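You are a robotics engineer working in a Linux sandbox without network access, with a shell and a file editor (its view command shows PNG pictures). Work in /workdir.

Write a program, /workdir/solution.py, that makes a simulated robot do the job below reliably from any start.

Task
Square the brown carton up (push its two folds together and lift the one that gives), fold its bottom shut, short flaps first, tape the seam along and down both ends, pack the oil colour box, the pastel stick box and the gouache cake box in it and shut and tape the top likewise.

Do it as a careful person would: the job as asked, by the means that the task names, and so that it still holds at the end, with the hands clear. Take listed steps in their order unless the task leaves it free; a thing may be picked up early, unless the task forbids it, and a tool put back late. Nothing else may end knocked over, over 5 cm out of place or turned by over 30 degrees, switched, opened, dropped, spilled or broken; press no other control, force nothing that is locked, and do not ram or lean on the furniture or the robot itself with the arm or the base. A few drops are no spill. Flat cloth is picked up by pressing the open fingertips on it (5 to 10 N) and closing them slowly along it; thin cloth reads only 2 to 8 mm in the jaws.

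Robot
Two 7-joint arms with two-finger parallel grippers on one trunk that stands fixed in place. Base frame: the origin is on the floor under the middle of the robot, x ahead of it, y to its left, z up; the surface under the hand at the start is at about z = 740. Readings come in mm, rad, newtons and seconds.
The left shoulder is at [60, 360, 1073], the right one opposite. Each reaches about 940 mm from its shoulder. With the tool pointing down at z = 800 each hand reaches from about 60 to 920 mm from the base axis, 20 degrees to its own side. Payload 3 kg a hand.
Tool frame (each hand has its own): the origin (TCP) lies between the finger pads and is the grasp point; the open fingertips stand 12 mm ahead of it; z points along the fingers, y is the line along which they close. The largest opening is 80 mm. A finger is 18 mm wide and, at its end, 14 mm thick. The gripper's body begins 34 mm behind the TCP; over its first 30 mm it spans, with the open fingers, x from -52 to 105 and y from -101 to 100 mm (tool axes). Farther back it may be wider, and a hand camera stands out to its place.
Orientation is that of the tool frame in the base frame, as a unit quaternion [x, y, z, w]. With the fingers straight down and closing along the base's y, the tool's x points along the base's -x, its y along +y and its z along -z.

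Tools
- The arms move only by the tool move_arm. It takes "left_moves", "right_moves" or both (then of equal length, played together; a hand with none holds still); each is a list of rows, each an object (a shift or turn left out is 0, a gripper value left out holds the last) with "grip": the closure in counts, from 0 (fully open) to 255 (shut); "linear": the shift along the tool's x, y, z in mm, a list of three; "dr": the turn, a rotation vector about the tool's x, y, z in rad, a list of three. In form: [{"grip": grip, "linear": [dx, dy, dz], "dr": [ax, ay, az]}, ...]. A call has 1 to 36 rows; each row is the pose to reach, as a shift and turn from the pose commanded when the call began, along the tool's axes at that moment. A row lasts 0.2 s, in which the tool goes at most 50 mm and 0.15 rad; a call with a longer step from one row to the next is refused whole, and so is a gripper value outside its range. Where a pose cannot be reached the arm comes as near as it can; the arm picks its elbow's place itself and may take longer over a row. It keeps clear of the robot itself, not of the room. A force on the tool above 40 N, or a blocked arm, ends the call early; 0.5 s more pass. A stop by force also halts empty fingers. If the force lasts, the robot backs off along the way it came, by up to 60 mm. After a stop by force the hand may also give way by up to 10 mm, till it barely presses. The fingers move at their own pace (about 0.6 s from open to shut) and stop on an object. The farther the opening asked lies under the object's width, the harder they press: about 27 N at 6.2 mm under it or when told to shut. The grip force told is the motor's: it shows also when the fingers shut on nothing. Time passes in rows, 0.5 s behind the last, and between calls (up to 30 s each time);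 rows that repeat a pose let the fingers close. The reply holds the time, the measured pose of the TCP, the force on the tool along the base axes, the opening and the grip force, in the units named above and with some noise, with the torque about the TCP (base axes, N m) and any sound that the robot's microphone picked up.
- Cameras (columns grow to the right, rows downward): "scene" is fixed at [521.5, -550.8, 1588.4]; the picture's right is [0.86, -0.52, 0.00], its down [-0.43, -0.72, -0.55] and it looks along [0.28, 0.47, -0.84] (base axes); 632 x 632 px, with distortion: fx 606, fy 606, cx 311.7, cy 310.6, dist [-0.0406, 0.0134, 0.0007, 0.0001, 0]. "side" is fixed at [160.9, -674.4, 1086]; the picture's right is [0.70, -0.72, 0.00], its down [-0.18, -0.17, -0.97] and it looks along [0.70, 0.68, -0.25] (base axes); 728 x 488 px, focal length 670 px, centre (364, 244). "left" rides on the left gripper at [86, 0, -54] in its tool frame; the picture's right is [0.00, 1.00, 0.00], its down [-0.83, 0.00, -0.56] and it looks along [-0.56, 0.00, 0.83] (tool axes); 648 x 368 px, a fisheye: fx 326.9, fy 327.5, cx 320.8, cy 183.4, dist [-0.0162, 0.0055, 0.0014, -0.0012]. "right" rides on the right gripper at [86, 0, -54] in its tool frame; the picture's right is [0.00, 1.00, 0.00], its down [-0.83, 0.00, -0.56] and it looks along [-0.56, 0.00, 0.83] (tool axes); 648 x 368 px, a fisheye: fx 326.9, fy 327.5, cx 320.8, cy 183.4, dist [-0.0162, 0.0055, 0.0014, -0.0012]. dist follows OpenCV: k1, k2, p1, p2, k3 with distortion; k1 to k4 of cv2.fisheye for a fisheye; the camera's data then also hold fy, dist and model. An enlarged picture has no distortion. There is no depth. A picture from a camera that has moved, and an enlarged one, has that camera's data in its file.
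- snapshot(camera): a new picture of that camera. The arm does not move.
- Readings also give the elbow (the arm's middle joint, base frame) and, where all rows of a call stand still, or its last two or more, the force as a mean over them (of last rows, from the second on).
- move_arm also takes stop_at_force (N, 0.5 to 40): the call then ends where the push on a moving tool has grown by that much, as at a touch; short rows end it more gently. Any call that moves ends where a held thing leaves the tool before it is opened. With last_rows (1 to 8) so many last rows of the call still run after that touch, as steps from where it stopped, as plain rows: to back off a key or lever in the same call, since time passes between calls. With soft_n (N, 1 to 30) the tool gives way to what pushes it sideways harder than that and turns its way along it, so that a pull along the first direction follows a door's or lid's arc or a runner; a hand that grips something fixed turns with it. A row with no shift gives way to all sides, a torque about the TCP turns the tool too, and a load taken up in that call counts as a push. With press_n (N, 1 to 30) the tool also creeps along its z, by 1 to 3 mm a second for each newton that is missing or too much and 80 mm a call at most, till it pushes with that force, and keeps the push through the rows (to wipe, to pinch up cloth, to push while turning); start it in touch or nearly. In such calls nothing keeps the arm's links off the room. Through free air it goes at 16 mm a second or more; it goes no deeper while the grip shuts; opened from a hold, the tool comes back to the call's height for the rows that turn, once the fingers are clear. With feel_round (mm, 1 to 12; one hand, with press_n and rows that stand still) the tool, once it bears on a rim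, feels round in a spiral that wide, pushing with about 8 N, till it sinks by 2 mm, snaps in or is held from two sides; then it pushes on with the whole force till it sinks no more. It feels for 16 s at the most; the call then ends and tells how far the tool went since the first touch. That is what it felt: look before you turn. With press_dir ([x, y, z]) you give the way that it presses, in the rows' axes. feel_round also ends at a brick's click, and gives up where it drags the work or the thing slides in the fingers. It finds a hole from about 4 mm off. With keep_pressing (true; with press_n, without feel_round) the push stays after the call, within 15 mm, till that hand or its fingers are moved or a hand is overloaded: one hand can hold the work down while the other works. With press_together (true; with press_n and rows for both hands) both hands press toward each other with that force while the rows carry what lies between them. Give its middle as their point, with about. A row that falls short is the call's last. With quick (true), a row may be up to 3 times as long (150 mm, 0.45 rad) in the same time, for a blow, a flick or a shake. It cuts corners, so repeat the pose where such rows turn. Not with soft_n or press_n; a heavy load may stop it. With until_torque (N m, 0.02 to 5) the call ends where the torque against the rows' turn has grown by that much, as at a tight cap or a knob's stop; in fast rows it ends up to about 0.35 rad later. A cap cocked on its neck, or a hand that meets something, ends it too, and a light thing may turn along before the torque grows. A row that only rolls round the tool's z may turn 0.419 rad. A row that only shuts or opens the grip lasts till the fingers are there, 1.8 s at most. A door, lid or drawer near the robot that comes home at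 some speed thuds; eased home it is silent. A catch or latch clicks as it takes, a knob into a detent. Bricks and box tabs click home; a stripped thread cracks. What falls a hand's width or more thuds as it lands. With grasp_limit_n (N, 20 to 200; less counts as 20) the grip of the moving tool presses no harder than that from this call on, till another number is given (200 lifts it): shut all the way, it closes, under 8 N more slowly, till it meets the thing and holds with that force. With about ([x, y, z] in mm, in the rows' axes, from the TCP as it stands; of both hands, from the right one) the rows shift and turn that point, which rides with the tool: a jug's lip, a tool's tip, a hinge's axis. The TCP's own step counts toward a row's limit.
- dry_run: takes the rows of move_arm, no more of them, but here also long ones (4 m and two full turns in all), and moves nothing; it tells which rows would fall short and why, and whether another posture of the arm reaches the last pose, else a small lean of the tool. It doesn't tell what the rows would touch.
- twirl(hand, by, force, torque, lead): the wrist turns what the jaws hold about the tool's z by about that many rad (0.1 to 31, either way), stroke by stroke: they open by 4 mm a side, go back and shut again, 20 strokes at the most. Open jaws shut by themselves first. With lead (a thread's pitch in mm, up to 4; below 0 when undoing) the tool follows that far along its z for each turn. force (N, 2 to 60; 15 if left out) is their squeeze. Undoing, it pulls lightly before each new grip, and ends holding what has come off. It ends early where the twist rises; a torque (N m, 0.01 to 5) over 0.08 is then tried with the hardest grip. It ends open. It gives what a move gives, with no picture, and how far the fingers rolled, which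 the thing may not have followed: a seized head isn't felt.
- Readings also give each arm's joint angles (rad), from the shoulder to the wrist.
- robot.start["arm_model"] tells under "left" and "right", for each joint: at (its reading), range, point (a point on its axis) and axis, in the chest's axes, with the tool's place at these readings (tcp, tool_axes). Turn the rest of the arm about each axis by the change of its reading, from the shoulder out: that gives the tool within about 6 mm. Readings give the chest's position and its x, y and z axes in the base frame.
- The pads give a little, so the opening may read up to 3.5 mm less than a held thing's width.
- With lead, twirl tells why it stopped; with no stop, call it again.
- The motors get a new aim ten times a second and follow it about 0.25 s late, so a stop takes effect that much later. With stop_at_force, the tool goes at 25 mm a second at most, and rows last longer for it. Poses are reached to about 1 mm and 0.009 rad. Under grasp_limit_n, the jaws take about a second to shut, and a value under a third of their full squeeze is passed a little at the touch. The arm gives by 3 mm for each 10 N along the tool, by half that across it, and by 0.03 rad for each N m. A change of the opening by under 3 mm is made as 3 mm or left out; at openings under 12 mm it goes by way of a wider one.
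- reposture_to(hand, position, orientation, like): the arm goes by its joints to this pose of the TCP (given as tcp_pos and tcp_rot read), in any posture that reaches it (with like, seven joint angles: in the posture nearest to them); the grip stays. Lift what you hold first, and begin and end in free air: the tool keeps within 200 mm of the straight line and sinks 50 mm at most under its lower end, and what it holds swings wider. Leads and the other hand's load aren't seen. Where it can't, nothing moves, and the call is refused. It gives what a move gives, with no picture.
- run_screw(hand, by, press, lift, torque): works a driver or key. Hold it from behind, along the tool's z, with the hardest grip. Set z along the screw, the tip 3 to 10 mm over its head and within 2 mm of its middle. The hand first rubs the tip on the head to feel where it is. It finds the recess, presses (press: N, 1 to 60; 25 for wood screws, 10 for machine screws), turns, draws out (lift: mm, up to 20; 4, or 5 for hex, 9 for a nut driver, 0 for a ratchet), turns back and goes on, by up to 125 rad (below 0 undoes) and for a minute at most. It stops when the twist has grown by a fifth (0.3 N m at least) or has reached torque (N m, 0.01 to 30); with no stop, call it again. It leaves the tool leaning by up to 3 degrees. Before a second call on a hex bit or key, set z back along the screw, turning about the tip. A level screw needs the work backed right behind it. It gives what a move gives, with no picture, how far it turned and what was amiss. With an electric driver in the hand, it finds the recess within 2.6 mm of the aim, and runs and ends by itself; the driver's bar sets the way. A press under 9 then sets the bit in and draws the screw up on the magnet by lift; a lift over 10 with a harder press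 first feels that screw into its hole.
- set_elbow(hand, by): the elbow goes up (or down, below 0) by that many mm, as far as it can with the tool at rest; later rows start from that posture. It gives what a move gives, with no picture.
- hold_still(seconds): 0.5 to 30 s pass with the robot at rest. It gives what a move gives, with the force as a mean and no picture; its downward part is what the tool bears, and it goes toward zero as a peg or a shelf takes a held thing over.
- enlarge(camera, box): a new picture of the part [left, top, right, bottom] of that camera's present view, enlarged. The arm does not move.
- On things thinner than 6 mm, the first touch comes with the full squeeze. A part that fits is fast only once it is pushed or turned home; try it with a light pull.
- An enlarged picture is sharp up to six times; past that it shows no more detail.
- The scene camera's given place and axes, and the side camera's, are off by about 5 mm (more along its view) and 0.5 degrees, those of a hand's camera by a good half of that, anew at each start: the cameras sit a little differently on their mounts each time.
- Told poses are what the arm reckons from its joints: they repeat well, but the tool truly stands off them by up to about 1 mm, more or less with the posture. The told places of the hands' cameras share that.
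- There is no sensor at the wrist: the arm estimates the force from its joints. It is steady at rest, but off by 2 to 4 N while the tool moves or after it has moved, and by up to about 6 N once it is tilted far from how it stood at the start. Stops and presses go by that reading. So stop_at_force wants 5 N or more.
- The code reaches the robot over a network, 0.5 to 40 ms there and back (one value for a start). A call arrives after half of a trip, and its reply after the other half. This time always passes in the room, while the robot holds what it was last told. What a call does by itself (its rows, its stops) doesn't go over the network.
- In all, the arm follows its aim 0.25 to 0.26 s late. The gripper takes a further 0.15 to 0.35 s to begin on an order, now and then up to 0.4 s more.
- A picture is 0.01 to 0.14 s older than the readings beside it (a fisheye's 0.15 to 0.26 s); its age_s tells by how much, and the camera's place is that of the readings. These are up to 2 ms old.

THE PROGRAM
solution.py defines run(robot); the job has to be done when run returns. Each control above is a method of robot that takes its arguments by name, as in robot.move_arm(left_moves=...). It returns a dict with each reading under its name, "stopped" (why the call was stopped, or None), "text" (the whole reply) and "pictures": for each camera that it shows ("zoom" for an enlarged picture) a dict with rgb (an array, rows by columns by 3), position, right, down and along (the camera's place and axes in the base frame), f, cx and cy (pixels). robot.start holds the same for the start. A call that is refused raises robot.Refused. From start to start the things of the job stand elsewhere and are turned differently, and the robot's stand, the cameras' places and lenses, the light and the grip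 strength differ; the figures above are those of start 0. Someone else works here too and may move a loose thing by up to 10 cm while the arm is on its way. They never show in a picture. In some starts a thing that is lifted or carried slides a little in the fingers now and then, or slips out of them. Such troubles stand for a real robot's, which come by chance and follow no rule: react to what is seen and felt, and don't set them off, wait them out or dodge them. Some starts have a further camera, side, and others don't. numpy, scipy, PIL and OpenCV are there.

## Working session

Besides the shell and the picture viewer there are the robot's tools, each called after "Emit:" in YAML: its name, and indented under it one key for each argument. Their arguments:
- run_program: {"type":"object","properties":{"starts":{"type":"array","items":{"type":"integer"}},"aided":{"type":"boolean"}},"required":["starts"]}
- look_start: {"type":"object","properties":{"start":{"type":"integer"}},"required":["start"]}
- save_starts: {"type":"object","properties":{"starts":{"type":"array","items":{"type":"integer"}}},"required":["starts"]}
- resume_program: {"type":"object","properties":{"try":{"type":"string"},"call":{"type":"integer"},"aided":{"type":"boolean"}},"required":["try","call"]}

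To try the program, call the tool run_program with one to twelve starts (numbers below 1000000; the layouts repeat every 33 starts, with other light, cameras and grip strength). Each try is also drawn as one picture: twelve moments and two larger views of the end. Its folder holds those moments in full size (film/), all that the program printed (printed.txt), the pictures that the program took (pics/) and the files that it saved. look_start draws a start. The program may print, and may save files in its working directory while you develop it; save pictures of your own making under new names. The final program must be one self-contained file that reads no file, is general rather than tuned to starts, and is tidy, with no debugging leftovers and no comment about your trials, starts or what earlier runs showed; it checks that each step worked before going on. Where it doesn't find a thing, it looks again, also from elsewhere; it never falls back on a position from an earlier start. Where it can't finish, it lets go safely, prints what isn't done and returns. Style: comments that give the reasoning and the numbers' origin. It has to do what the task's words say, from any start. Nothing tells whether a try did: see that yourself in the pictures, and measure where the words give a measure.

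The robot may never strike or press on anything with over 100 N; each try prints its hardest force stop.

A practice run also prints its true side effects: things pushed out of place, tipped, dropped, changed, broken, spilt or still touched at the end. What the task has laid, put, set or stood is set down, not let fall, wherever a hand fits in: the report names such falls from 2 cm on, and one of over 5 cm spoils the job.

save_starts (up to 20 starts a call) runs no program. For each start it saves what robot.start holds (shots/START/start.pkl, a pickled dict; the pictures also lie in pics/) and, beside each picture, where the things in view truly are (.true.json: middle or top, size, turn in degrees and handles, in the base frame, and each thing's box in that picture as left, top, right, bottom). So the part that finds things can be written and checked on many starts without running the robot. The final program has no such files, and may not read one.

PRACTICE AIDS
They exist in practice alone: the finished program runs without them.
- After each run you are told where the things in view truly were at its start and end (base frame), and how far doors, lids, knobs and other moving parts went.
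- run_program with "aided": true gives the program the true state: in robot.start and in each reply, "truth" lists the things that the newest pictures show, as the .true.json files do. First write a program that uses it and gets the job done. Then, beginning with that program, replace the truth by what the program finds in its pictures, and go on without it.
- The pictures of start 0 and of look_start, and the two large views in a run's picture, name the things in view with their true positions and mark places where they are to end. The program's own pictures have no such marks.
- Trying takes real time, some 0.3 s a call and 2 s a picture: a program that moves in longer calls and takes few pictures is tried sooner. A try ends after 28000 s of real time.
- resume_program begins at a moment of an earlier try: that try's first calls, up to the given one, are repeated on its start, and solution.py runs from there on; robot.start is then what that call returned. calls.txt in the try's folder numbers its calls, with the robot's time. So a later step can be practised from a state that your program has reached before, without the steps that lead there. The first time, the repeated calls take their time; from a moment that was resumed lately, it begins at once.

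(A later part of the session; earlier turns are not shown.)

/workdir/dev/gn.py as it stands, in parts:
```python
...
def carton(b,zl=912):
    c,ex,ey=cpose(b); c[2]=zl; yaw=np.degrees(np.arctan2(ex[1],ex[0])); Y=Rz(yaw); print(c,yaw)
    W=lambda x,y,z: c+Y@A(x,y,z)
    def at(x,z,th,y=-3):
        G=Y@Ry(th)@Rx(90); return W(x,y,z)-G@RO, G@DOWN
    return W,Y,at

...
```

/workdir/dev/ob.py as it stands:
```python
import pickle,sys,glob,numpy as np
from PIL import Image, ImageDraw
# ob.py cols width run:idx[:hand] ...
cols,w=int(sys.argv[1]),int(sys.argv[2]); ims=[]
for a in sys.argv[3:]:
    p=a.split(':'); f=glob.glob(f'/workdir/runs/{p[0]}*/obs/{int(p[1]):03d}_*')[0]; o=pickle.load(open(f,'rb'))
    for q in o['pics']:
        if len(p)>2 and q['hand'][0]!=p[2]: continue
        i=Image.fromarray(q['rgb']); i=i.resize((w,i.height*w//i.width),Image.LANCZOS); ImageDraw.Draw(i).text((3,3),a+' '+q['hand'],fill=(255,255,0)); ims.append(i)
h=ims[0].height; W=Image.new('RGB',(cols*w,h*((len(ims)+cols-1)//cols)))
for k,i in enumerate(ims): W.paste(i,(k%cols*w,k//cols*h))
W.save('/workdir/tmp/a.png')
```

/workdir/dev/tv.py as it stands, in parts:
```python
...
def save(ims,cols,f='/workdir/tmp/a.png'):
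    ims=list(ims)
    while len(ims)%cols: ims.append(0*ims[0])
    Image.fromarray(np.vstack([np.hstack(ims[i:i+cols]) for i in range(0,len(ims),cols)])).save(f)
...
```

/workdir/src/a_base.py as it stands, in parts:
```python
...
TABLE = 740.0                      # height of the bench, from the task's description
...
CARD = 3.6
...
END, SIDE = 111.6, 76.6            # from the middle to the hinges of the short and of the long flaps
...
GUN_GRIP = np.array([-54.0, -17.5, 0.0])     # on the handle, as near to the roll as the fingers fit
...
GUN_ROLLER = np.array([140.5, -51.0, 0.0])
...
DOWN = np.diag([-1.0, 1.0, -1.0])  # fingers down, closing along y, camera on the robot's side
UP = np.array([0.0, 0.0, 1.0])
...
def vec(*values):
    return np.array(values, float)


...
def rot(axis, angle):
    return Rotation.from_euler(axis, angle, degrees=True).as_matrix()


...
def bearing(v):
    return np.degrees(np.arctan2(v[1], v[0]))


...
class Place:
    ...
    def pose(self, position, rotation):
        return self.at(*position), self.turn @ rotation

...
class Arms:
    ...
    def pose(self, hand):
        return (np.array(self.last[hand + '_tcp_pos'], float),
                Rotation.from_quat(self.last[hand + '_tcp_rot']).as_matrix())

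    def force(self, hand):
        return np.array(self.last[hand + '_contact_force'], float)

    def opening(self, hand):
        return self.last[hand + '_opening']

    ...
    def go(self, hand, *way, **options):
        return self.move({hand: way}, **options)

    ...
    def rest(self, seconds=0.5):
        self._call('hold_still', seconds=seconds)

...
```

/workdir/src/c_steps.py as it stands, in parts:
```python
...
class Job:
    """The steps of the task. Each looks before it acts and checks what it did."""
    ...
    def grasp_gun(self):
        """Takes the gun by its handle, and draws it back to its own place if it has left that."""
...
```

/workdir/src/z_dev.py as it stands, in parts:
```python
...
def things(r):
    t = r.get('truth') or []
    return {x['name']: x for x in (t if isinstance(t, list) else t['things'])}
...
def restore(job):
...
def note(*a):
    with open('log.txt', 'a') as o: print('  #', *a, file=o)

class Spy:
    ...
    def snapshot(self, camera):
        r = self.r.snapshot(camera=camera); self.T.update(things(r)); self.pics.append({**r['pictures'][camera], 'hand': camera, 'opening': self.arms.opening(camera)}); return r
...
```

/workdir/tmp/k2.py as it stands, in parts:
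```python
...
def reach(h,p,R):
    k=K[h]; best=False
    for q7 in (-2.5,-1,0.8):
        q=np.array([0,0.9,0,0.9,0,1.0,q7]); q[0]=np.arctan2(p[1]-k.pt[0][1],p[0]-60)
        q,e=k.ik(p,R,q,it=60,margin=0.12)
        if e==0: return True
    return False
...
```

View /workdir/tmp/a.png

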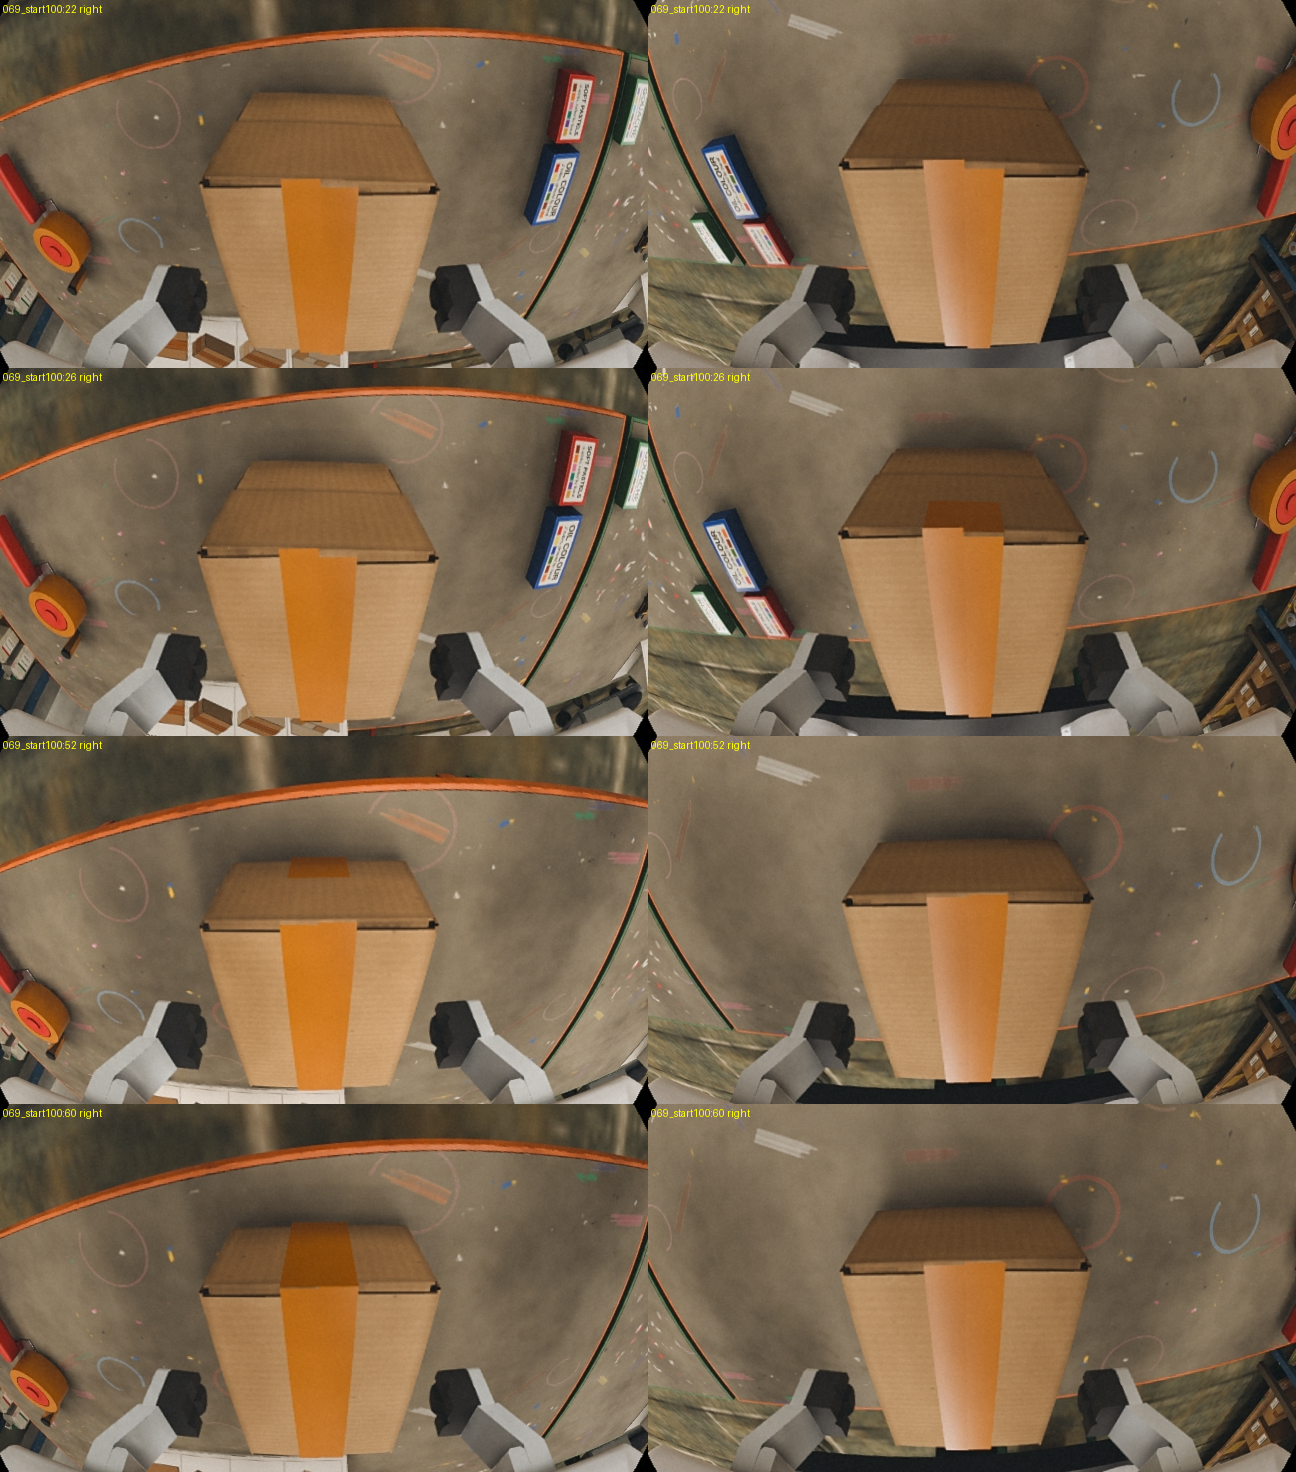

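```bash
cd /workdir && awk '$1>305 && $1<378' runs/069_start100/log.txt | sed 's/  */ /g; s/\[ /[/g; s/ \]/]/g; s/C\[.*t 0[ a-z0-9-]*//' | cut -c1-170
```

```text
305.4 shoot:722 L[535.5 -69.6 928.7]F[-1.1 1.6 13.5]o44.4g0m33 R[561.1 -211.6 1166.8]F[0.5 0.2 -2.1]o80.1g0m64 
308.5 grasp_gun:1316 R[600.4 -587.9 959.9]F[0.4 1. 0.6]o60.1g0m58 
309.6 shoot:722 L[535.5 -69.5 928.7]F[-1.5 2.1 13.4]o44.4g0m33 R[600.1 -587.6 959.7]F[0.8 0.8 0.4]o60.1g0m58 
312.1 grasp_gun:1322 R[606.9 -591.4 815.3]F[0. 1. -0.2]o60.1g0m58 
314.5 grasp_gun:1324 R[604.1 -591.2 768.6]F[0.9 -0.2 -0.9]o60.1g0m60 
316.2 grasp_gun:1325 R[604.1 -591.4 768.7]F[1.3 -0.2 -0.9]o22.0g22m60 
320.8 tape:1397 R[657.3 -527.7 870.6]F[2.6 2.1 -6.3]o22.0g22m57 
325.1 tape:1399 R[777.5 -101. 1050.]F[2.1 -1. -8.7]o22.0g22m55 
326.8 tape:1402 R[749.7 -98.3 1051.1]F[6.5 1.2 -10.6]o23.1g22m60 
330.7 tape:1403 R[743.7 -97.4 1126.3]F[3.6 1.8 -8.9]o22.0g22m67 
331.7 tape:1405 R[744.2 -95.8 1124.8]F[3.4 1.1 7.6]o22.0g22m67 : rip
332.4 tape:1405 R[744. -96.2 1124.8]F[3.1 2.5 1.9]o22.0g22m67 
336.3 tape:1407 R[615.8 -82.5 1125.1]F[4.5 2. 5.]o22.0g22m54 : rip, rip, rip
337.2 tape:1411 L[525.1 -68.9 952.7]F[-0.8 1.8 1.7]o45.8g0m36 
340.9 tape:1412 L[629.2 -22.5 939.3]F[1.5 0.3 -2.]o1.5g0m40 
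342.0 tape:1414 L[628.7 -23.1 928.5]F[-1.2 0.4 6.6]o1.5g0m39 
346.2 tape:1416 R[373.5 -58. 1057.2]F[3. 1.4 -0.8]o22.4g22m11 : rip, rip [-24 -27 47 165 121 90 -16]
348.1 tape:1418 L[666.6 -93.4 941.1]F[0.1 -0.1 -1.9]o79.6g0m48 C[636 -4 864] y175.0 t90 phi87 b 90 90 90 90 t nan 0 2 1
349.4 tape:1419 L[666.5 -94. 926.8]F[-2.7 3.1 13.5]o79.2g0m47 C[636 -5 864] y175.0 t90 phi87 b 90 90 90 90 t nan 0 2 0
352.2 tape:1420 R[344.1 -54. 1043.9]F[2.9 1.1 -7.6]o22.4g22m6 C[636 -5 864] y175.0 t90 phi87 b 90 90 90 90 t nan 0 2 0 [-20 -30 48 169 125 91 -15]
353.8 tape:1421 R[364.6 -57.2 1049.8]F[-0.6 2. -9.6]o22.4g22m10 C[636 -5 864] y175.0 t90 phi87 b 90 90 90 90 t nan 0 2 0 [-23 -27 47 166 122 91 -16]
356.1 tape:1422 R[364.6 -56.7 997.2]F[3.5 1.4 -7.1]o22.7g22m12 C[636 -5 864] y175.0 t90 phi87 b 90 90 90 90 t nan 0 2 0 [-29 -12 52 164 119 87 -29]
357.4 tape:1425 R[387.7 -58.7 1018.3]F[3. 1. -8.5]o22.7g22m14 C[636 -5 864] y175.0 t90 phi87 b 90 90 90 90 t nan 0 2 0 [-30 -14 51 161 118 87 -16]
358.3 tape:1425 R[399.9 -60.4 1025.4]F[1.3 3.4 -9.3]o22.7g22m16 C[636 -5 864] y175.0 t90 phi87 b 90 90 90 90 t nan 0 2 0 heard: snap
359.7 tape:1428 R[349.6 -55.5 1009.1]F[4. 0.3 -8.4]o22.7g22m8 C[636 -5 864] y175.0 t90 phi87 b 90 90 90 90 t nan 0 2 0 [-26 -20 52 167 123 90 -18]
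361.5 tape:1429 L[643.2 110.9 1045.8]F[1.6 -0.2 -0.4]o79.6g0m73 
365.5 tape:1431 R[506.6 -269.6 977.4]F[2.6 1.9 -7.8]o22.4g22m36 
368.1 return_gun:1347 R[658.1 -528. 919.1]F[4.2 0. -6.7]o22.4g22m63 
372.9 return_gun:1349 R[605.3 -586. 776.7]F[1.4 -0.3 -3.4]o22.0g22m61 
374.0 release_gun:1337 R[603.6 -591.4 769.2]F[1.2 1.1 -2.8]o22.0g22m61 
375.6 release_gun:1339 R[603.5 -591.6 769.2]F[-0.3 1.1 -1.6]o60.1g0m62 
376.9 release_gun:1340 R[604.8 -592. 917.5]F[1.5 1.7 -1.9]o60.1g0m61 
```

```bash
cd /workdir && dev/lg 069:104 '==|rip|snap|taped\[|left the' 60 170; echo; dev/lg 069:113 '==|rip|snap|taped\[|left the|gun\[|Error|OutOf' 40 200
```

```text
 # == survey at t=17.8
 # == clear_bench at t=87.4
 # == square_up at t=175.6
 # == erect at t=221.6
 # == crease_short_flap at t=254.1
 # == crease_short_flap at t=283.9
 # == centre at t=296.6
 # == fold_long_flaps at t=335.2
 # == hold_seam at t=346.6
371.3 tape:1403 R[743.5 -95.7 1127.9]F[2.3 -0.7 -2.1]o22.0g42m68 C[634 -4 864] y174.0 t90 phi87 b 90 90 90 90 t 0 nan 2 0 heard: rip, rip
373.0 tape:1405 R[744.1 -95.8 1120.3]F[0.4 -0.4 4.5]o22.0g42m67 C[634 -4 864] y174.0 t90 phi87 b 90 90 90 90 t 0 nan 2 0 heard: rip
376.9 tape:1407 R[615.5 -83.7 1120.2]F[2.9 -0.7 4.9]o22.0g42m55 C[634 -4 864] y174.0 t90 phi87 b 90 90 90 90 t 0 nan 2 0 heard: rip, rip
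386.5 tape:1416 R[376.8 -61.7 1055.7]F[0.2 -1.3 7.]o22.0g42m12 C[634 -3 864] y174.0 t90 phi87 b 90 90 90 90 t 0 0 nan 1 heard: rip, rip [-18 -23 39 163 117 87 -20]
393.8 tape:1421 R[365.7 -60.4 1045.4]F[-8. 2.2 -3.7]o22.0g42m10 C[635 -3 864] y175.0 t90 phi87 b 90 90 90 90 t nan 0 1 1 heard: rip [-17 -22 39 165 118 88 -18]
396.1 tape:1422 R[366.1 -60.5 992.6]F[-5.1 0.9 -0.9]o22.2g42m12 C[635 -3 864] y175.0 t90 phi87 b 90 90 90 90 t nan 0 1 1 heard: rip [-21 -8 42 163 116 85 -31]
398.5 tape:1425 R[400.6 -63.3 1020.7]F[-7.2 1.9 -0.3]o22.2g42m17 C[635 -3 864] y175.0 t90 phi87 b 90 90 90 90 t nan 0 1 1 heard: snap
 # == tape at t=417.4
 # 25 taped[2] True ERR 
 # == shut_and_tape at t=444.2
 # == turn_over at t=472.8
 # == spread_long_flaps at t=484.4
 # == put_in at t=518.3
 # == put_in at t=554.6
 # == put_in at t=594.2
 # == centre at t=612.3
 # == pack at t=612.3
 # == crease_short_flap at t=645.4
 # == crease_short_flap at t=677.5
 # == centre at t=690.4
 # == fold_long_flaps at t=731.7
 # == hold_seam at t=742.9
763.4 tape:1402 R[750.2 -90.5 978.]F[8.2 -0.6 -2.9]o22.2g42m48 C[629 3 790] y-6.0 t90 phi89 b nan 90 90 90 t 90 90 90 90 heard: rip
767.4 tape:1403 R[743.4 -88.9 1052.6]F[1.7 0.8 -2.2]o22.0g42m56 C[629 3 790] y-6.0 t90 phinan b 90 90 90 90 t 90 90 90 90 heard: snap, rip, rip
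768.3 tape:1405 R[743.6 -88.6 1046.]F[1.6 0.8 3.7]o22.0g42m56 C[629 3 790] y-6.0 t90 phinan b 90 90 90 90 t 90 90 90 90 heard: rip
772.9 tape:1407 R[614.9 -76.4 1046.2]F[3.1 0.4 7.3]o22.0g42m55 C[629 3 790] y-6.0 t90 phinan b 90 90 90 90 t 90 90 90 90 heard: rip, rip, rip
782.7 tape:1416 R[374.6 -55.8 980.5]F[1.5 -0.5 7.5]o22.2g42m14 C[629 3 790] y-6.0 t90 phi89 b 90 90 90 90 t 90 90 90 90 heard: rip, rip [-46 -6 68 161 116 85 -35]
790.2 tape:1421 R[364.5 -54.1 971.7]F[-6. 1. -2.2]o22.0g42m14 C[630 2 790] y-6.0 t90 phi89 b 90 90 90 90 t 90 90 90 90 heard: rip [-48 -4 69 162 116 84 -34]
792.5 tape:1422 R[365.2 -54.8 919.3]F[-3.3 1.8 -0.9]o22.0g42m19 C[630 2 790] y-6.0 t90 phi89 b 90 90 90 90 t 90 90 90 90 heard: rip, snap, rip
794.7 tape:1425 R[399.5 -57.6 946.9]F[-4.6 1.4 -5.7]o22.0g42m21 C[631 2 790] y-6.0 t90 phi89 b 90 90 90 90 t 90 90 90 90 heard: snap
 # == tape at t=813.3
 # 47 taped[2] True ERR 
 # == shut_and_tape at t=840.8

 # == survey at t=17.8
65.4 pick:927 L[799.9 118.5 811.5]F[0.2 -1. 0.9]o43.0g0m38 C[712 -216 742] y-86.0 t0 phi2 b -0 0 0 0 t nan 0 nan 0 stopped in row 3 (left hand): the held thing left the tool; the commanded pose is now
 # == clear_bench at t=158.9
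 # == square_up at t=221.2
 # == erect at t=266.4
 # == crease_short_flap at t=297.5
 # == crease_short_flap at t=329.0
 # == centre at t=341.6
 # == fold_long_flaps at t=381.5
 # == hold_seam at t=393.2
 # 29 gun[1] [756.4 -615.3 9.8] ERR [2.4 0.7 -0.2]
413.4 tape:1399 R[827.5 -99.5 1052.7]F[0.8 0.2 3.2]o0.0g13m43 C[687 -4 864] y174.0 t90 phi87 b 90 90 87 86 t 0 1 1 0 stopped in row 21 (right hand): the held thing left the tool; the commanded pose is
 # == back_off at t=425.9
 # 31 gun[8] [951.2 -41.5 -144.4] ERR 
 raise Trouble(stopped) if stopped else OutOfReach('a pose was out of reach')
<run_path>.OutOfReach: a pose was out of reach
 # == back_off at t=496.8
 raise Trouble(stopped) if stopped else OutOfReach('a pose was out of reach')
<run_path>.OutOfReach: a pose was out of reach
 # == back_off at t=525.1
 raise Trouble(stopped) if stopped else OutOfReach('a pose was out of reach')
<run_path>.OutOfReach: a pose was out of reach
 # == back_off at t=552.1
 raise Trouble(stopped) if stopped else OutOfReach('a pose was out of reach')
<run_path>.OutOfReach: a pose was out of reach
 # == back_off at t=578.5
 raise Trouble(stopped) if stopped else OutOfReach('a pose was out of reach')
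<run_path>.OutOfReach: a pose was out of reach
 # == back_off at t=606.5
```

View /workdir/runs/069_start113/film.png

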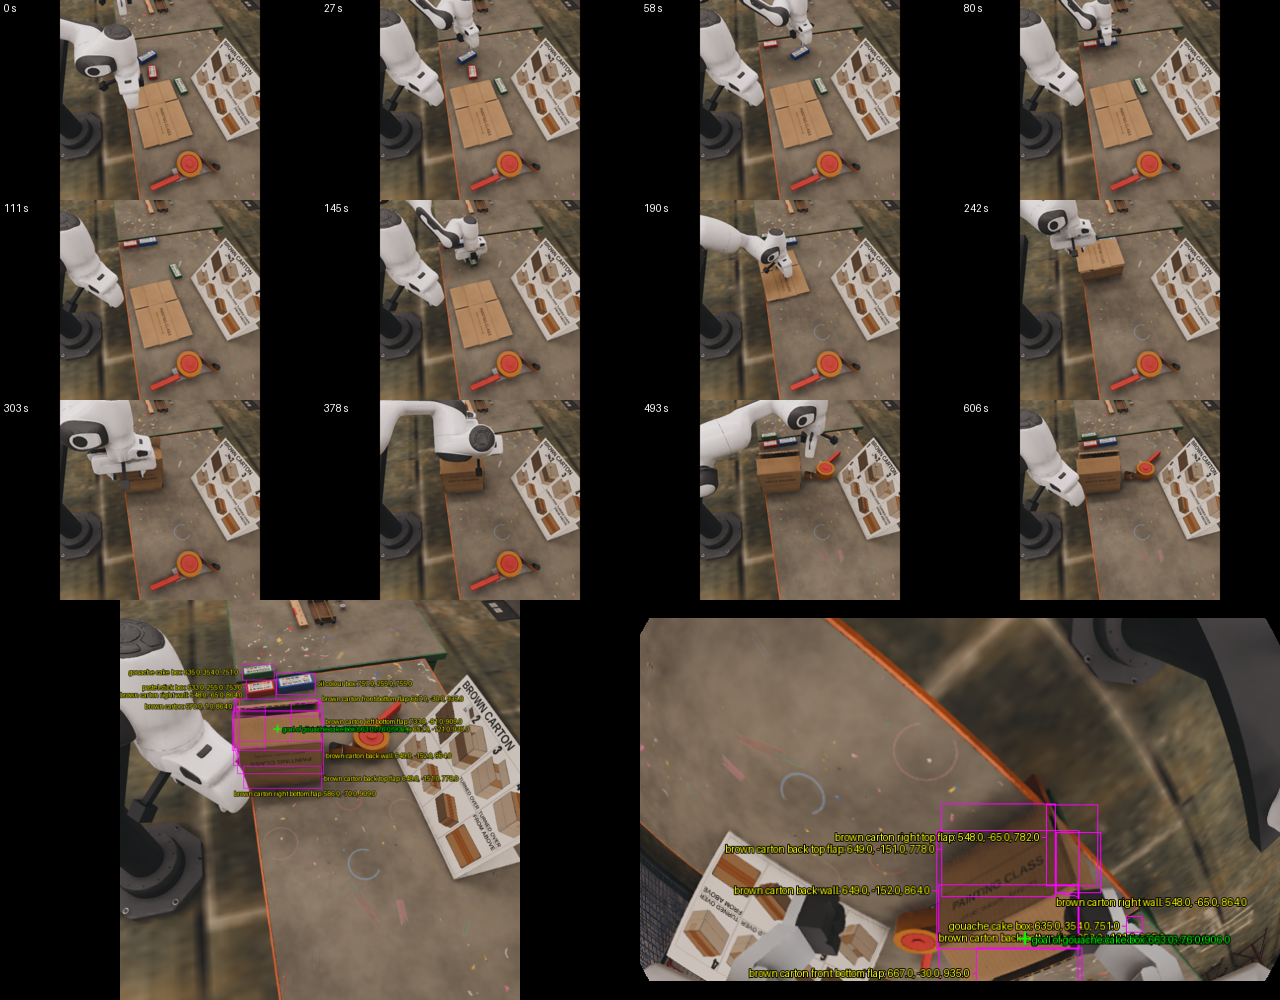

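```bash
cd /workdir && python3 dev/ob.py 2 560 069_start104:25 069_start104:47; awk '$1>400 && $1<430' runs/069_start113/log.txt | sed 's/  */ /g; s/\[ /[/g; s/ \]/]/g; s/C\[.*t 0[ a-z0-9-]*//' | cut -c1-170
```

```text
402.3 grasp_gun:1324 R[707. -641.2 769.3]F[0.8 0.5 0.2]o59.9g0m49 
403.4 grasp_gun:1325 R[706.7 -641.2 769.6]F[-0.9 0.9 3.5]o22.0g24m50 
408.1 tape:1397 R[758.7 -577.6 871.3]F[1.4 1.3 -0.7]o22.0g24m36 
413.4 tape:1399 R[827.5 -99.5 1052.7]F[0.8 0.2 3.2]o0.0g13m43 (right hand): the held thing left the tool; the commanded pose is now the measured one
415.5 back_off:869 L[555.2 -63.8 980.4]F[-0.4 -0.6 0.2]o45.9g0m48 
416.2 back_off:871 L[556.1 -63.2 1005.3]F[-1.2 -1.4 0.]o45.9g0m52 
419.1 back_off:871 L[500.2 378.8 1105.2]F[-1.2 -2.7 -0.4]o79.9g0m41 C[670 1 864] y175.0 t90 phi87 b 89 89 53 53 t nan 1 1 0
420.2 back_off:869 R[821.7 -159.1 1052.8]F[2.6 1.4 5.]o0.0g12m46 C[670 1 864] y175.0 t90 phi87 b 89 89 53 53 t nan 1 1 0
421.0 back_off:871 R[821.8 -158.9 1052.5]F[2.4 0.9 4.5]o0.0g12m46 C[670 1 864] y175.0 t90 phi87 b 89 89 53 53 t nan 1 1 0
425.9 back_off:871 R[500.4 -379.8 1098.7]F[-0.1 -0.8 1.1]o79.9g0m40 
429.0 hover:781 L[640.4 64.9 1174.1]F[-1.3 -0.9 -0.2]o79.9g0m77 R[610.5 -212.5 1166.4]F[-0.4 0.4 1.6]o79.9g0m73 
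```

View /workdir/tmp/a.png

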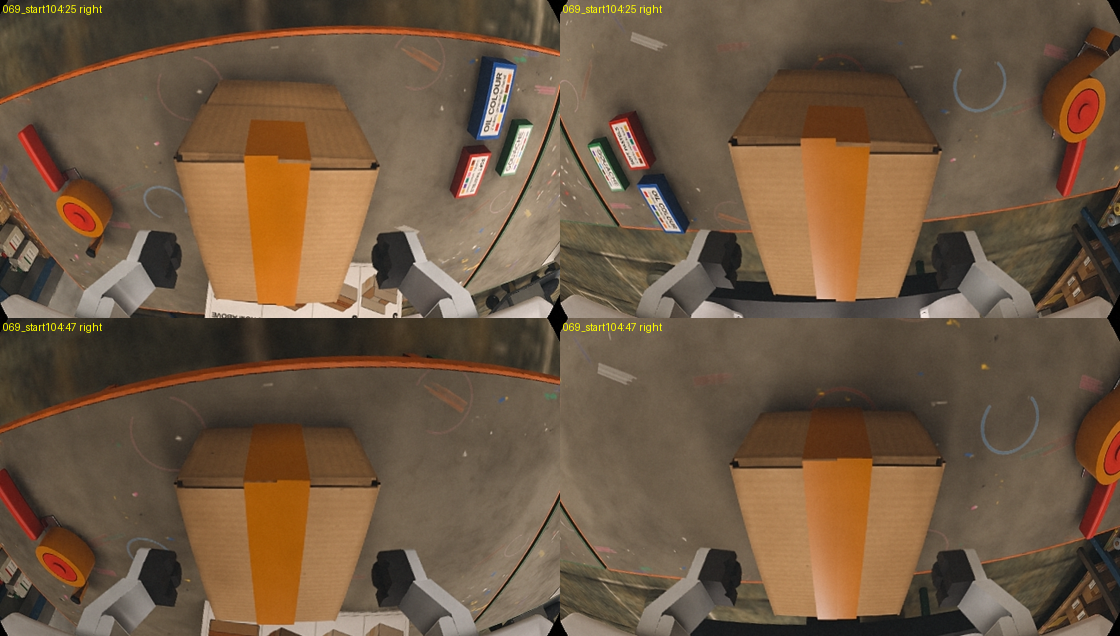

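```bash
cd /workdir
python3 - <<'E'
import pickle,glob
o=pickle.load(open(glob.glob('runs/069_start100/obs/020_*')[0],'rb'))
print(o['kind'], o['truth'].get('red tape gun'))
o=pickle.load(open(glob.glob('runs/066_start119/obs/020_*')[0],'rb'))
print(o['kind'], o['truth'].get('red tape gun'))
E
cat dev/x1.py; dev/callat 069:100 hold_seam; grep -n "305.4\|376.9" runs/069_start100/calls.txt | cut -c1-150; ls start0/pics; ls runs/069_start100/pics | head -5
```

```text
gun {'name': 'red tape gun', 'centre': [654.0, -566.0, 769.0], 'size': [307.0, 125.0, 58.0], 'yaw': 10.0, 'tilt': 0, 'foot_top_z': [740.0, 798.0], 'handles': [[565.0, -599.0, 769.0]]}
gun None

def run(robot):
    job = Job(robot); arms = job.arms; restore(job); carton = job.carton
    wall, top = END + CARD / 2, CARD / 2; lever = GUN_ROLLER - GUN_GRIP
    def gun_at(x, z, pitch, y=-3.0, extra=0):
        turn = rot('y', pitch) @ rot('x', 90)
        return carton.pose(vec(x, y, z) - turn @ lever, rot('y', extra) @ turn @ DOWN)
    def say(*a):
        arms.rest(); h = arms.heard; arms.heard = ''
        print(*a, 'F', arms.force('right') - F0, 'o', arms.opening('right'), h)
    def see(tag):
        r = robot.snapshot(camera='right'); g = things(r).get('red tape gun'); p, R = arms.pose('right')
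        if tag == 'held': print(g)
        if g: print(tag, 'gun in tool', (vec(*g['centre']) - p) @ R, g.get('yaw'), g.get('tilt'), 'M', arms.last['right_moment'])
    arms.travel('right', job.gun.at(*GUN_GRIP) + 190 * UP, job.gun.yaw, opening=60)
    gun = job.eyes.gun(job.gun); grasp = gun.at(*GUN_GRIP)
    arms.travel('right', grasp + 45 * UP, gun.yaw); arms.trim('right')
    arms.go('right', (grasp, pointing_down(gun.yaw)), step=10); arms.grip('right', 0); arms.rest(); see('held')
    arms.go('right', (grasp + 25 * UP, None), step=25); see('25'); arms.rest(); see('25b')
    arms.go('right', (grasp + 90 * UP, None), step=35); see('90'); arms.rest(1); see('90b'); robot.snapshot(camera='scene')
    arms.go('right', (grasp + 10 * UP, None), step=15); arms.go('right', (grasp, None), step=3); arms.grip('right', 60)
    arms.go('right', (grasp + 190 * UP, None))
    gun = job.eyes.gun(job.gun); grasp = gun.at(*GUN_GRIP)
    arms.travel('right', grasp + 45 * UP, gun.yaw); arms.trim('right')
    arms.go('right', (grasp, pointing_down(gun.yaw)), step=10); arms.grip('right', 0); arms.rest(); see('held2')
    nose0 = gun.at(*GUN_ROLLER); nose1 = vec(job.edge + 280, -400, 0)
    def raised(k):
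        turn = rot('z', gun.yaw) @ rot('y', 26 * k) @ rot('x', 72 * k)
        rim = GUN_ROLLER + vec(0, 0, -29)
        nose = (nose0 + (nose1 - nose0) * k) * vec(1, 1, 0) + (TABLE + 9 * np.hypot(*turn[2, :2])) * UP
        return nose + turn @ (GUN_GRIP - rim), turn @ DOWN
    for ks in ((.1, .2, .3), (.4, .5, .6), (.7, .8, .9, 1)):
        arms.go('right', *map(raised, ks), step=20); arms.rest(); see(ks[-1])
    robot.snapshot(camera='scene')
    arms.go('right', gun_at(120, 30, 50, -250), gun_at(150, 40, 85, -100), gun_at(145, 30, 85), step=35, turn=7)
    arms.go('right', gun_at(105, 30, 80), step=15); arms.go('right', gun_at(105, 20, 80), step=5); arms.rest(); see('there')
    F0 = arms.force('right')
    for x, d in ((105, -2), (105, 0), (85, 0), (85, 0.7), (65, 0.7), (65, 1.4), (45, 1.4), (45, 2.1), (25, 2.1), (25, 2.8), (5, 2.8), (5, 3.5), (-15, 3.5)):
        arms.go('right', gun_at(x, top + 12 - d, 80), step=5); say(x, d)
    see('end'); robot.snapshot(camera='left')
runs/069_start100 t=305.4 406.7 514.8 925.5 1025.5 1132.4
188 304.4 s move_arm
189 305.4 s hold_still
190 305.4 s snapshot
191 308.5 s move_arm
--
240 405.6 s move_arm
241 406.7 s hold_still
242 406.7 s snapshot
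243 410.6 s move_arm
--
297 513.7 s move_arm
298 514.8 s hold_still
299 514.8 s snapshot
300 518.7 s move_arm
--
531 924.5 s move_arm
532 925.5 s hold_still
533 925.5 s snapshot
534 928.8 s move_arm
--
582 1024.5 s move_arm
583 1025.5 s hold_still
584 1025.6 s snapshot
--
637 1131.3 s move_arm
638 1132.4 s hold_still
639 1132.4 s snapshot
640 1135.5 s move_arm
189:189 305.4 s hold_still
190:190 305.4 s snapshot
222:222 376.9 s move_arm
000_left.json
000_left.png
000_right.json
000_right.png
000_scene.json
000_scene.png
000_side.json
000_side.png
000_left.json
000_left.png
000_right.json
000_right.png
000_scene.json
```

```bash
cd /workdir && python3 dev/ob.py 2 700 069_start100:20 066_start119:20; python3 - <<'E'
from PIL import Image
i=Image.open('/workdir/tmp/a.png'); print(i.size); i.crop((0,0,1400,1192)).save('/workdir/tmp/a.png')
E
```

```text
(1400, 1985)
```

View /workdir/tmp/a.png

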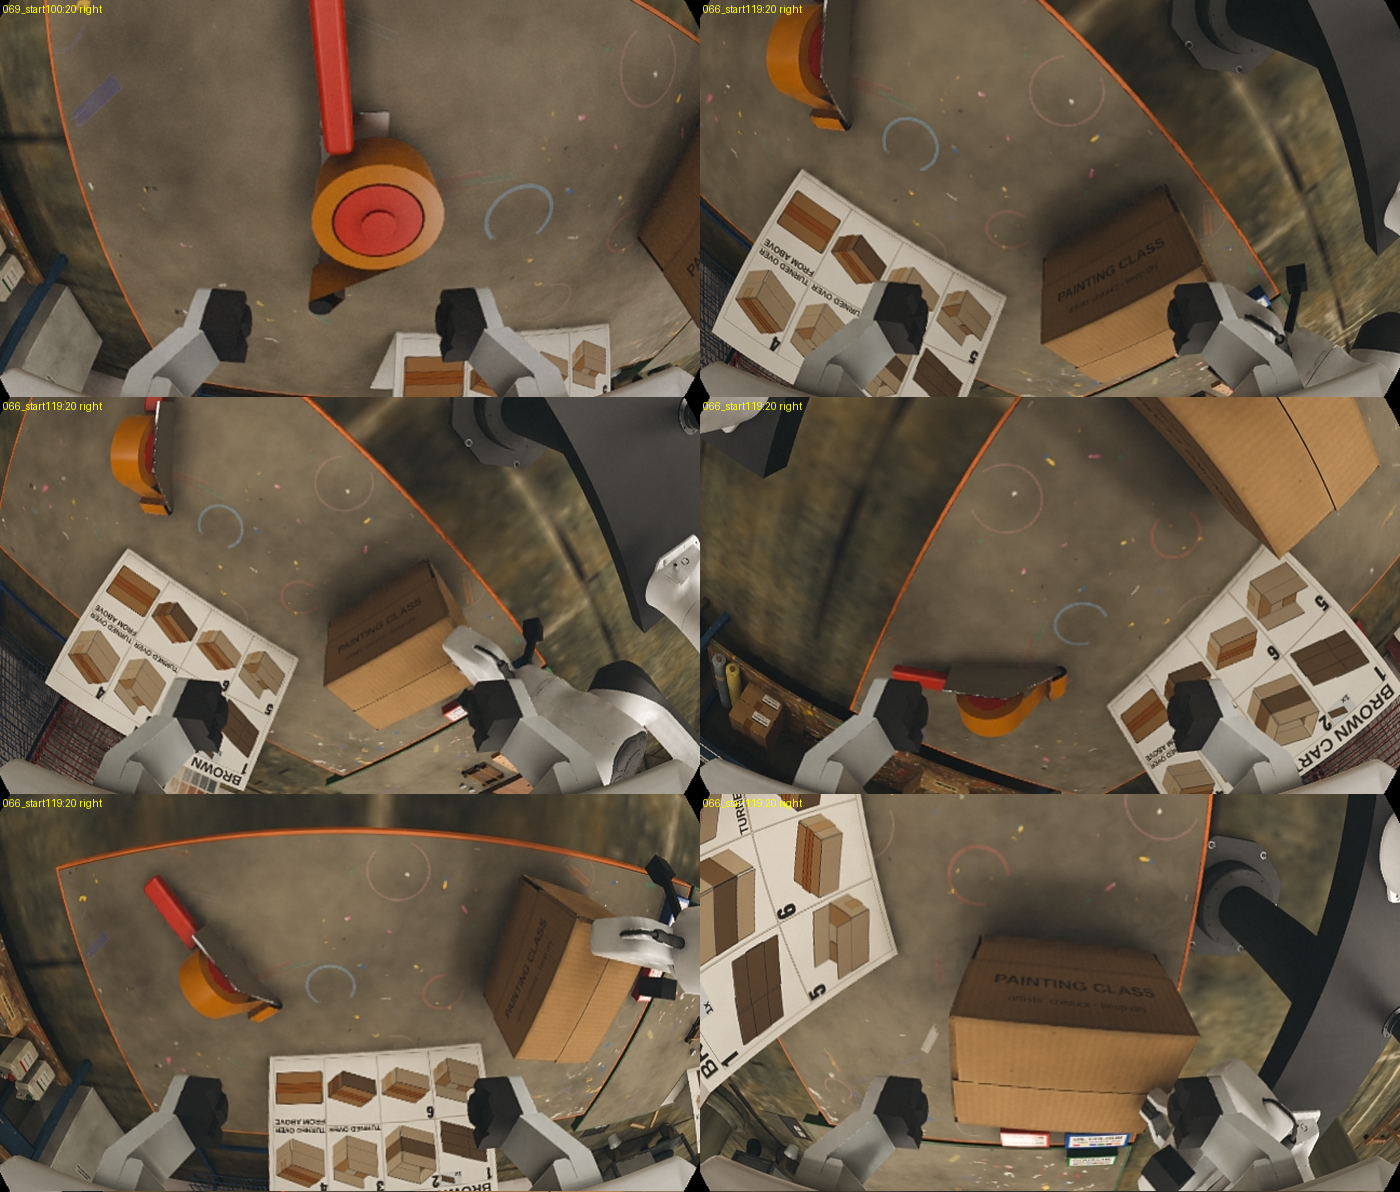

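```bash
cd /workdir && cat > dev/x1.py <<'E'

def run(robot):
    job = Job(robot); arms = job.arms; restore(job); carton = job.carton
    wall, top = END + CARD / 2, CARD / 2; lever = GUN_ROLLER - GUN_GRIP
    def gun_at(x, z, pitch, y=-3.0):
        turn = rot('y', pitch) @ rot('x', 90)
        return carton.pose(vec(x, y, z) - turn @ lever, turn @ DOWN)
    def say(*a):
        h = arms.heard; arms.heard = ''; p, R = arms.pose('right'); g = things(arms.last).get('red tape gun'); s = ''
        if g:
            c, k = (vec(*g['centre']) - p) @ R @ DOWN, (vec(*g['handles'][0]) - p) @ R @ DOWN; d = c - k
            s = f'c{c - (54, 17.5, 0)} ang{bearing(d) - 10.3:.1f} sw{np.degrees(np.arctan2(d[2], d[0])):.1f}'
        note('X', *a, 'F', arms.force('right') @ carton.turn, 'M %.2f %.2f %.2f' % tuple(vec(*arms.last['right_moment']) @ R), 'o', arms.opening('right'), s, h[6:])
    job.grasp_gun(); robot.snapshot(camera='scene'); arms.rest(); say('held')
    arms.go('right', *map(job.gun_raised, np.linspace(0.1, 1, 10)), step=20); say('raised')
    low = TABLE + 45 - carton.origin[2]
    arms.go('right', (arms.aim['right'][0] + 30 * UP, None), gun_at(110, low, 45, -230), gun_at(138, -57, 90, -120), gun_at(140, -57, 97), step=35, turn=7)
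    robot.snapshot(camera='scene'); arms.rest(); say('air')
    x0 = wall + 12
    for d in (-6, -3, 0, 3, 6, 9, 12):
        arms.go('right', gun_at(x0 - d, -57, 97), step=5); say('in', d)
    arms.go('right', gun_at(x0 + 8, -57, 97), step=5); say('out')
    for d0, d1 in ((3, 3), (5, 5), (7, 7), (9, 9), (12, 12), (12, 20), (20, 28)):
        arms.go('right', gun_at(x0 - d0, -57, 97), step=5); say('press', d0)
        arms.go('right', gun_at(x0 - (d0 + d1) / 2, -32, 97), step=6); say(' mid')
        arms.go('right', gun_at(x0 - d1, -7, 97), step=6); say(' up', d1)
        arms.go('right', gun_at(x0 + 12, -7, 97), step=10); say(' off')
        arms.go('right', gun_at(x0 + 12, -57, 97), step=25)
    robot.snapshot(camera='scene')
E
dev/m "" dev/x1.py
```

```text
(no output)
```

Emit:
resume_program:
  try: "069_start100"
  call: 190
  aided: true

```text
start 100: the program ran to its end; ended at 381 s after 56 calls; force stops 0; side effects: cp carton back bottom is still touched; cp carton front bottom is still touched; cp gun is still touched; picture: runs/070_start100/film.png
truly, at the start (base frame, mm): brown carton middle [646.0, -214.0, 742.0], turned -109.0 degrees; oil colour box middle [681.0, 11.0, 755.0], turned 5.0 degrees; brown carton inside top [606.0, -200.0, 818.0], turned -109.0 degrees; pastel stick box middle [616.0, 128.0, 753.0], turned 62.0 degrees; gouache cake box middle [829.0, 65.0, 751.0], turned -12.0 degrees; brown carton back bottom flap middle [515.0, -327.0, 751.0], turned to 0.0 degrees (shut 90.0, open 0.0); brown carton right bottom flap middle [507.0, -362.0, 744.0], turned to -0.0 degrees (shut 90.0, open 0.0); brown carton back wall middle [596.0, -356.0, 751.0], turned to 178.0 degrees (shut 90.0, open 0.0);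 brown carton right wall middle [585.0, -389.0, 744.0], turned to 2.0 degrees (shut 90.0, open 0.0); brown carton front bottom flap middle [564.0, -186.0, 742.0], turned to 0.0 degrees (shut 90.0, open 0.0); brown carton left bottom flap middle [579.0, -154.0, 748.0], turned to 0.0 degrees (shut 90.0, open 0.0); brown carton back top flap middle [678.0, -384.0, 751.0], turned to 0.0 degrees (shut 90.0, open 0.0); brown carton left wall middle [657.0, -181.0, 748.0], turned to 2.0 degrees (shut 90.0, open 0.0); brown carton right top flap middle [663.0, -416.0, 744.0], turned to -0.0 degrees (shut 90.0, open 0.0); brown carton front top flap middle [727.0, -242.0, 742.0], turned to 0.0 degrees (shut 90.0, open 0.0); brown carton left top flap middle [735.0, -208.0, 748.0], turned to 0.0 degrees (shut 90.0, open 0.0)
truly, at the end (base frame, mm): brown carton middle [636.0, -5.0, 864.0], turned 175.0 degrees; oil colour box middle [656.0, 255.0, 755.0], turned 0.0 degrees; brown carton inside top [629.0, -81.0, 906.0], turned 175.0 degrees; pastel stick box middle [533.0, 255.0, 753.0], turned 0.0 degrees; gouache cake box middle [535.0, 404.0, 751.0], turned 0.0 degrees; brown carton right bottom flap middle [552.0, -76.0, 908.0], turned to 90.0 degrees (shut 90.0, open 0.0); brown carton right wall middle [514.0, -71.0, 864.0], turned to 87.4 degrees (shut 90.0, open 0.0); red tape gun middle [824.0, -105.0, 979.0], turned 175.0 degrees; brown carton back bottom flap middle [619.0, -119.0, 912.0], turned to 90.3 degrees (shut 90.0, open 0.0); brown carton front bottom flap middle [632.0, -43.0, 912.0], turned to 90.3 degrees (shut 90.0, open 0.0); brown carton back wall middle [615.0, -157.0, 864.0], turned to 92.6 degrees (shut 90.0, open 0.0); brown carton right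 top flap middle [514.0, -71.0, 782.0], turned to 0.0 degrees (shut 90.0, open 0.0); brown carton left bottom flap middle [699.0, -86.0, 908.0], turned to 90.0 degrees (shut 90.0, open 0.0); brown carton back top flap middle [615.0, -156.0, 778.0], turned to 1.8 degrees (shut 90.0, open 0.0); brown carton front top flap middle [636.0, -5.0, 778.0], turned to 0.5 degrees (shut 90.0, open 0.0); brown carton left wall middle [737.0, -91.0, 864.0], turned to 87.4 degrees (shut 90.0, open 0.0)
truly, parts that move: brown carton back bottom flap turns from 90 (shut) to 0 (open) degrees: 0 at the start, -1.9 to 90.3 on the way, 90.3 at the end; brown carton right bottom flap turns from 90 (shut) to 0 (open) degrees: -0 at the start, -0 to 122.1 on the way, 90 at the end; brown carton back wall turns from 90 (shut) to 0 (open) degrees: 178 at the start, 46.4 to 178 on the way, 92.6 at the end; brown carton right wall turns from 90 (shut) to 0 (open) degrees: 2 at the start, 2 to 133.6 on the way, 87.4 at the end; brown carton front bottom flap turns from 90 (shut) to 0 (open) degrees: 0 at the start, -6.8 to 90.3 on the way, 90.3 at the end; brown carton left bottom flap turns from 90 (shut) to 0 (open) degrees: 0 at the start, 0 to 116.5 on the way, 90 at the end; brown carton back top flap turns from 90 (shut) to 0 (open) degrees: 0 at the start, -0.1 to 2.6 on the way, 1.8 at the end; brown carton left wall turns from 90 (shut) to 0 (open) degrees: 2 at the start, 2 to 133.6 on the way, 87.4 at the end
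restored hold_seam mismatch 0.5
```

```bash
cd /workdir && dev/lg 070 '# X' 70 200 | sed 's/ # X //'
```

```text
held F [-0.1 0.1 -1.1] M -0.20 0.26 -0.12 o 22.0 c[-0.9 -0.5 0.2] ang-0.1 sw0.2 
raised F [3.4 1.2 -8.8] M -0.27 0.85 0.71 o 22.0 c[-1.2 -0.2 -1.] ang0.3 sw-0.4 
air F [3.1 1.8 -10.5] M 0.60 0.80 0.48 o 22.0 c[-0.5 -0.1 -1.3] ang-0.1 sw-0.9 
in -6 F [3.9 2.3 -7.7] M 0.77 0.67 0.58 o 22.0 c[-0.7 -0.1 -0.6] ang-0.0 sw-0.2 
in -3 F [3.2 2.9 -7.4] M 0.50 0.63 0.40 o 22.0 c[-0.6 0. -0.4] ang0.2 sw-0.3 
in 0 F [5.9 2.1 -8.1] M 0.64 0.76 0.02 o 22.0 c[-1. -0.5 -0.8] ang0.1 sw-0.5 
in 3 F [7.4 1.2 -8.3] M 0.66 0.78 -0.02 o 22.0 c[-0.8 0.1 -0.9] ang0.6 sw-0.5 
in 6 F [7.3 1.1 -9.3] M 0.63 0.81 -0.19 o 22.2 c[-0.6 1.3 -0.3] ang1.8 sw-0.0 
in 9 F [6.8 1.1 -9.7] M 0.51 0.80 -0.16 o 22.7 c[-1.4 1.9 -1.1] ang2.2 sw-0.7 
in 12 F [6.3 0.1 -9.3] M 0.55 0.82 -0.18 o 22.9 c[-0.9 3. -0.8] ang3.5 sw-0.7 
out F [2.6 0.6 -8.2] M 0.48 0.68 0.63 o 22.0 c[0.7 0.2 -0.4] ang0.6 sw-0.3 
press 3 F [6.4 2.6 -9.3] M 0.41 0.88 -0.04 o 22.0 c[0.3 0.8 -0.9] ang1.2 sw-0.5 
mid F [5.5 2.7 -9.7] M 0.30 0.80 -0.04 o 22.2 c[0.1 0.9 -0.7] ang1.3 sw-0.6 
up 3 F [7.1 0.9 -9.] M 0.44 0.72 0.05 o 22.2 c[-0.1 1. -0.9] ang1.4 sw-0.7 
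off F [3.3 1.4 -9.6] M 0.77 0.64 0.52 o 22.0 c[0.6 0. -0.8] ang0.6 sw-0.3 
press 5 F [7.6 2.3 -7.7] M 0.68 0.68 -0.06 o 22.2 c[0.4 1. -0.8] ang1.8 sw-0.7 
mid F [4.3 0.1 -9.9] M 0.38 0.85 -0.01 o 22.2 c[0.4 0.7 -0.6] ang1.3 sw-0.1 
up 5 F [5.4 1.5 -8.5] M 0.39 0.68 -0.06 o 22.2 c[0.9 0.8 -0.7] ang1.3 sw-0.1 
off F [1.2 0.5 -10.2] M 0.41 0.64 0.42 o 22.0 c[1.2 -0.2 -0.6] ang-0.1 sw-0.3 
press 7 F [5.6 1.8 -10.4] M 0.44 1.07 -0.18 o 22.4 c[1.3 1.6 -0.5] ang2.3 sw-0.1 
mid F [5.8 1. -9.6] M 0.54 0.71 0.05 o 22.4 c[0.9 1.7 -0.8] ang2.5 sw-0.2 
up 7 F [5.9 1. -10.8] M 0.54 0.84 -0.07 o 22.4 c[1. 1.7 -0.1] ang2.5 sw-0.3 
off F [2.2 1.6 -9.6] M 0.51 0.73 0.54 o 22.0 c[2.7 -0. -1.1] ang0.5 sw-0.3 
press 9 F [6.3 0.6 -9.7] M 0.52 0.75 -0.10 o 22.4 c[2.1 2.4 -0.8] ang2.4 sw-0.1 
mid F [6.1 1.6 -9.4] M 0.47 0.74 -0.05 o 22.7 c[2.3 2.5 -0.5] ang2.5 sw-0.1 
up 9 F [5.5 0.9 -9.] M 0.36 0.62 -0.00 o 22.7 c[2.2 2. -1.] ang2.6 sw-0.8 
off F [1.8 2.9 -10.2] M 0.42 0.73 0.46 o 22.0 c[3.3 -0.1 -0.7] ang-0.0 sw-0.3 
press 12 F [5.5 2.5 -7.9] M 0.50 0.96 -0.08 o 22.9 c[2.7 2.9 -0.8] ang3.5 sw-0.1 
mid F [4.9 -0.5 -8.2] M 0.41 0.58 -0.03 o 22.9 c[2.7 3.3 -1.] ang3.8 sw-0.3 
up 12 F [6.7 0.9 -8.5] M 0.44 0.73 0.06 o 22.9 c[3.1 3.2 -1.1] ang3.8 sw-0.3 
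off F [1.7 0.8 -8.3] M 0.52 0.53 0.38 o 22.0 c[4.9 -0.6 -0.2] ang0.1 sw0.3 
press 12 F [6. 0.3 -7.5] M 0.55 0.59 -0.10 o 22.9 c[4.7 3. -0.3] ang3.0 sw-0.1 
mid F [7. 1.1 -9.6] M 0.48 0.76 -0.28 o 23.1 c[4. 3.6 -0.3] ang4.3 sw0.3 
up 20 F [7. 1.3 -9.5] M 0.58 0.79 -0.19 o 23.5 c[4.5 5.4 -1.1] ang5.3 sw-0.5 
off F [3.5 0.5 -6.9] M 0.76 0.42 0.57 o 22.0 c[7.3 -0.2 -1.1] ang0.0 sw-0.2 
press 20 F [5.2 3.4 -10.2] M 0.26 0.93 -0.13 o 23.5 c[5.7 4.8 -0.1] ang5.3 sw0.2 
mid F [5.9 -0.3 -10.6] M 0.45 0.95 -0.09 o 24.0 c[6. 6.8 -0.9] ang6.6 sw0.1 
up 28 F [5.6 1.4 -8.2] M 0.22 0.86 -0.27 o 24.4 c[5.6 7.9 -0.5] ang7.7 sw-0.1 
off F [1.7 2. -7.8] M 0.46 0.54 0.50 o 22.0 c[10.1 -0. -0.7] ang0.5 sw-0.4 
```

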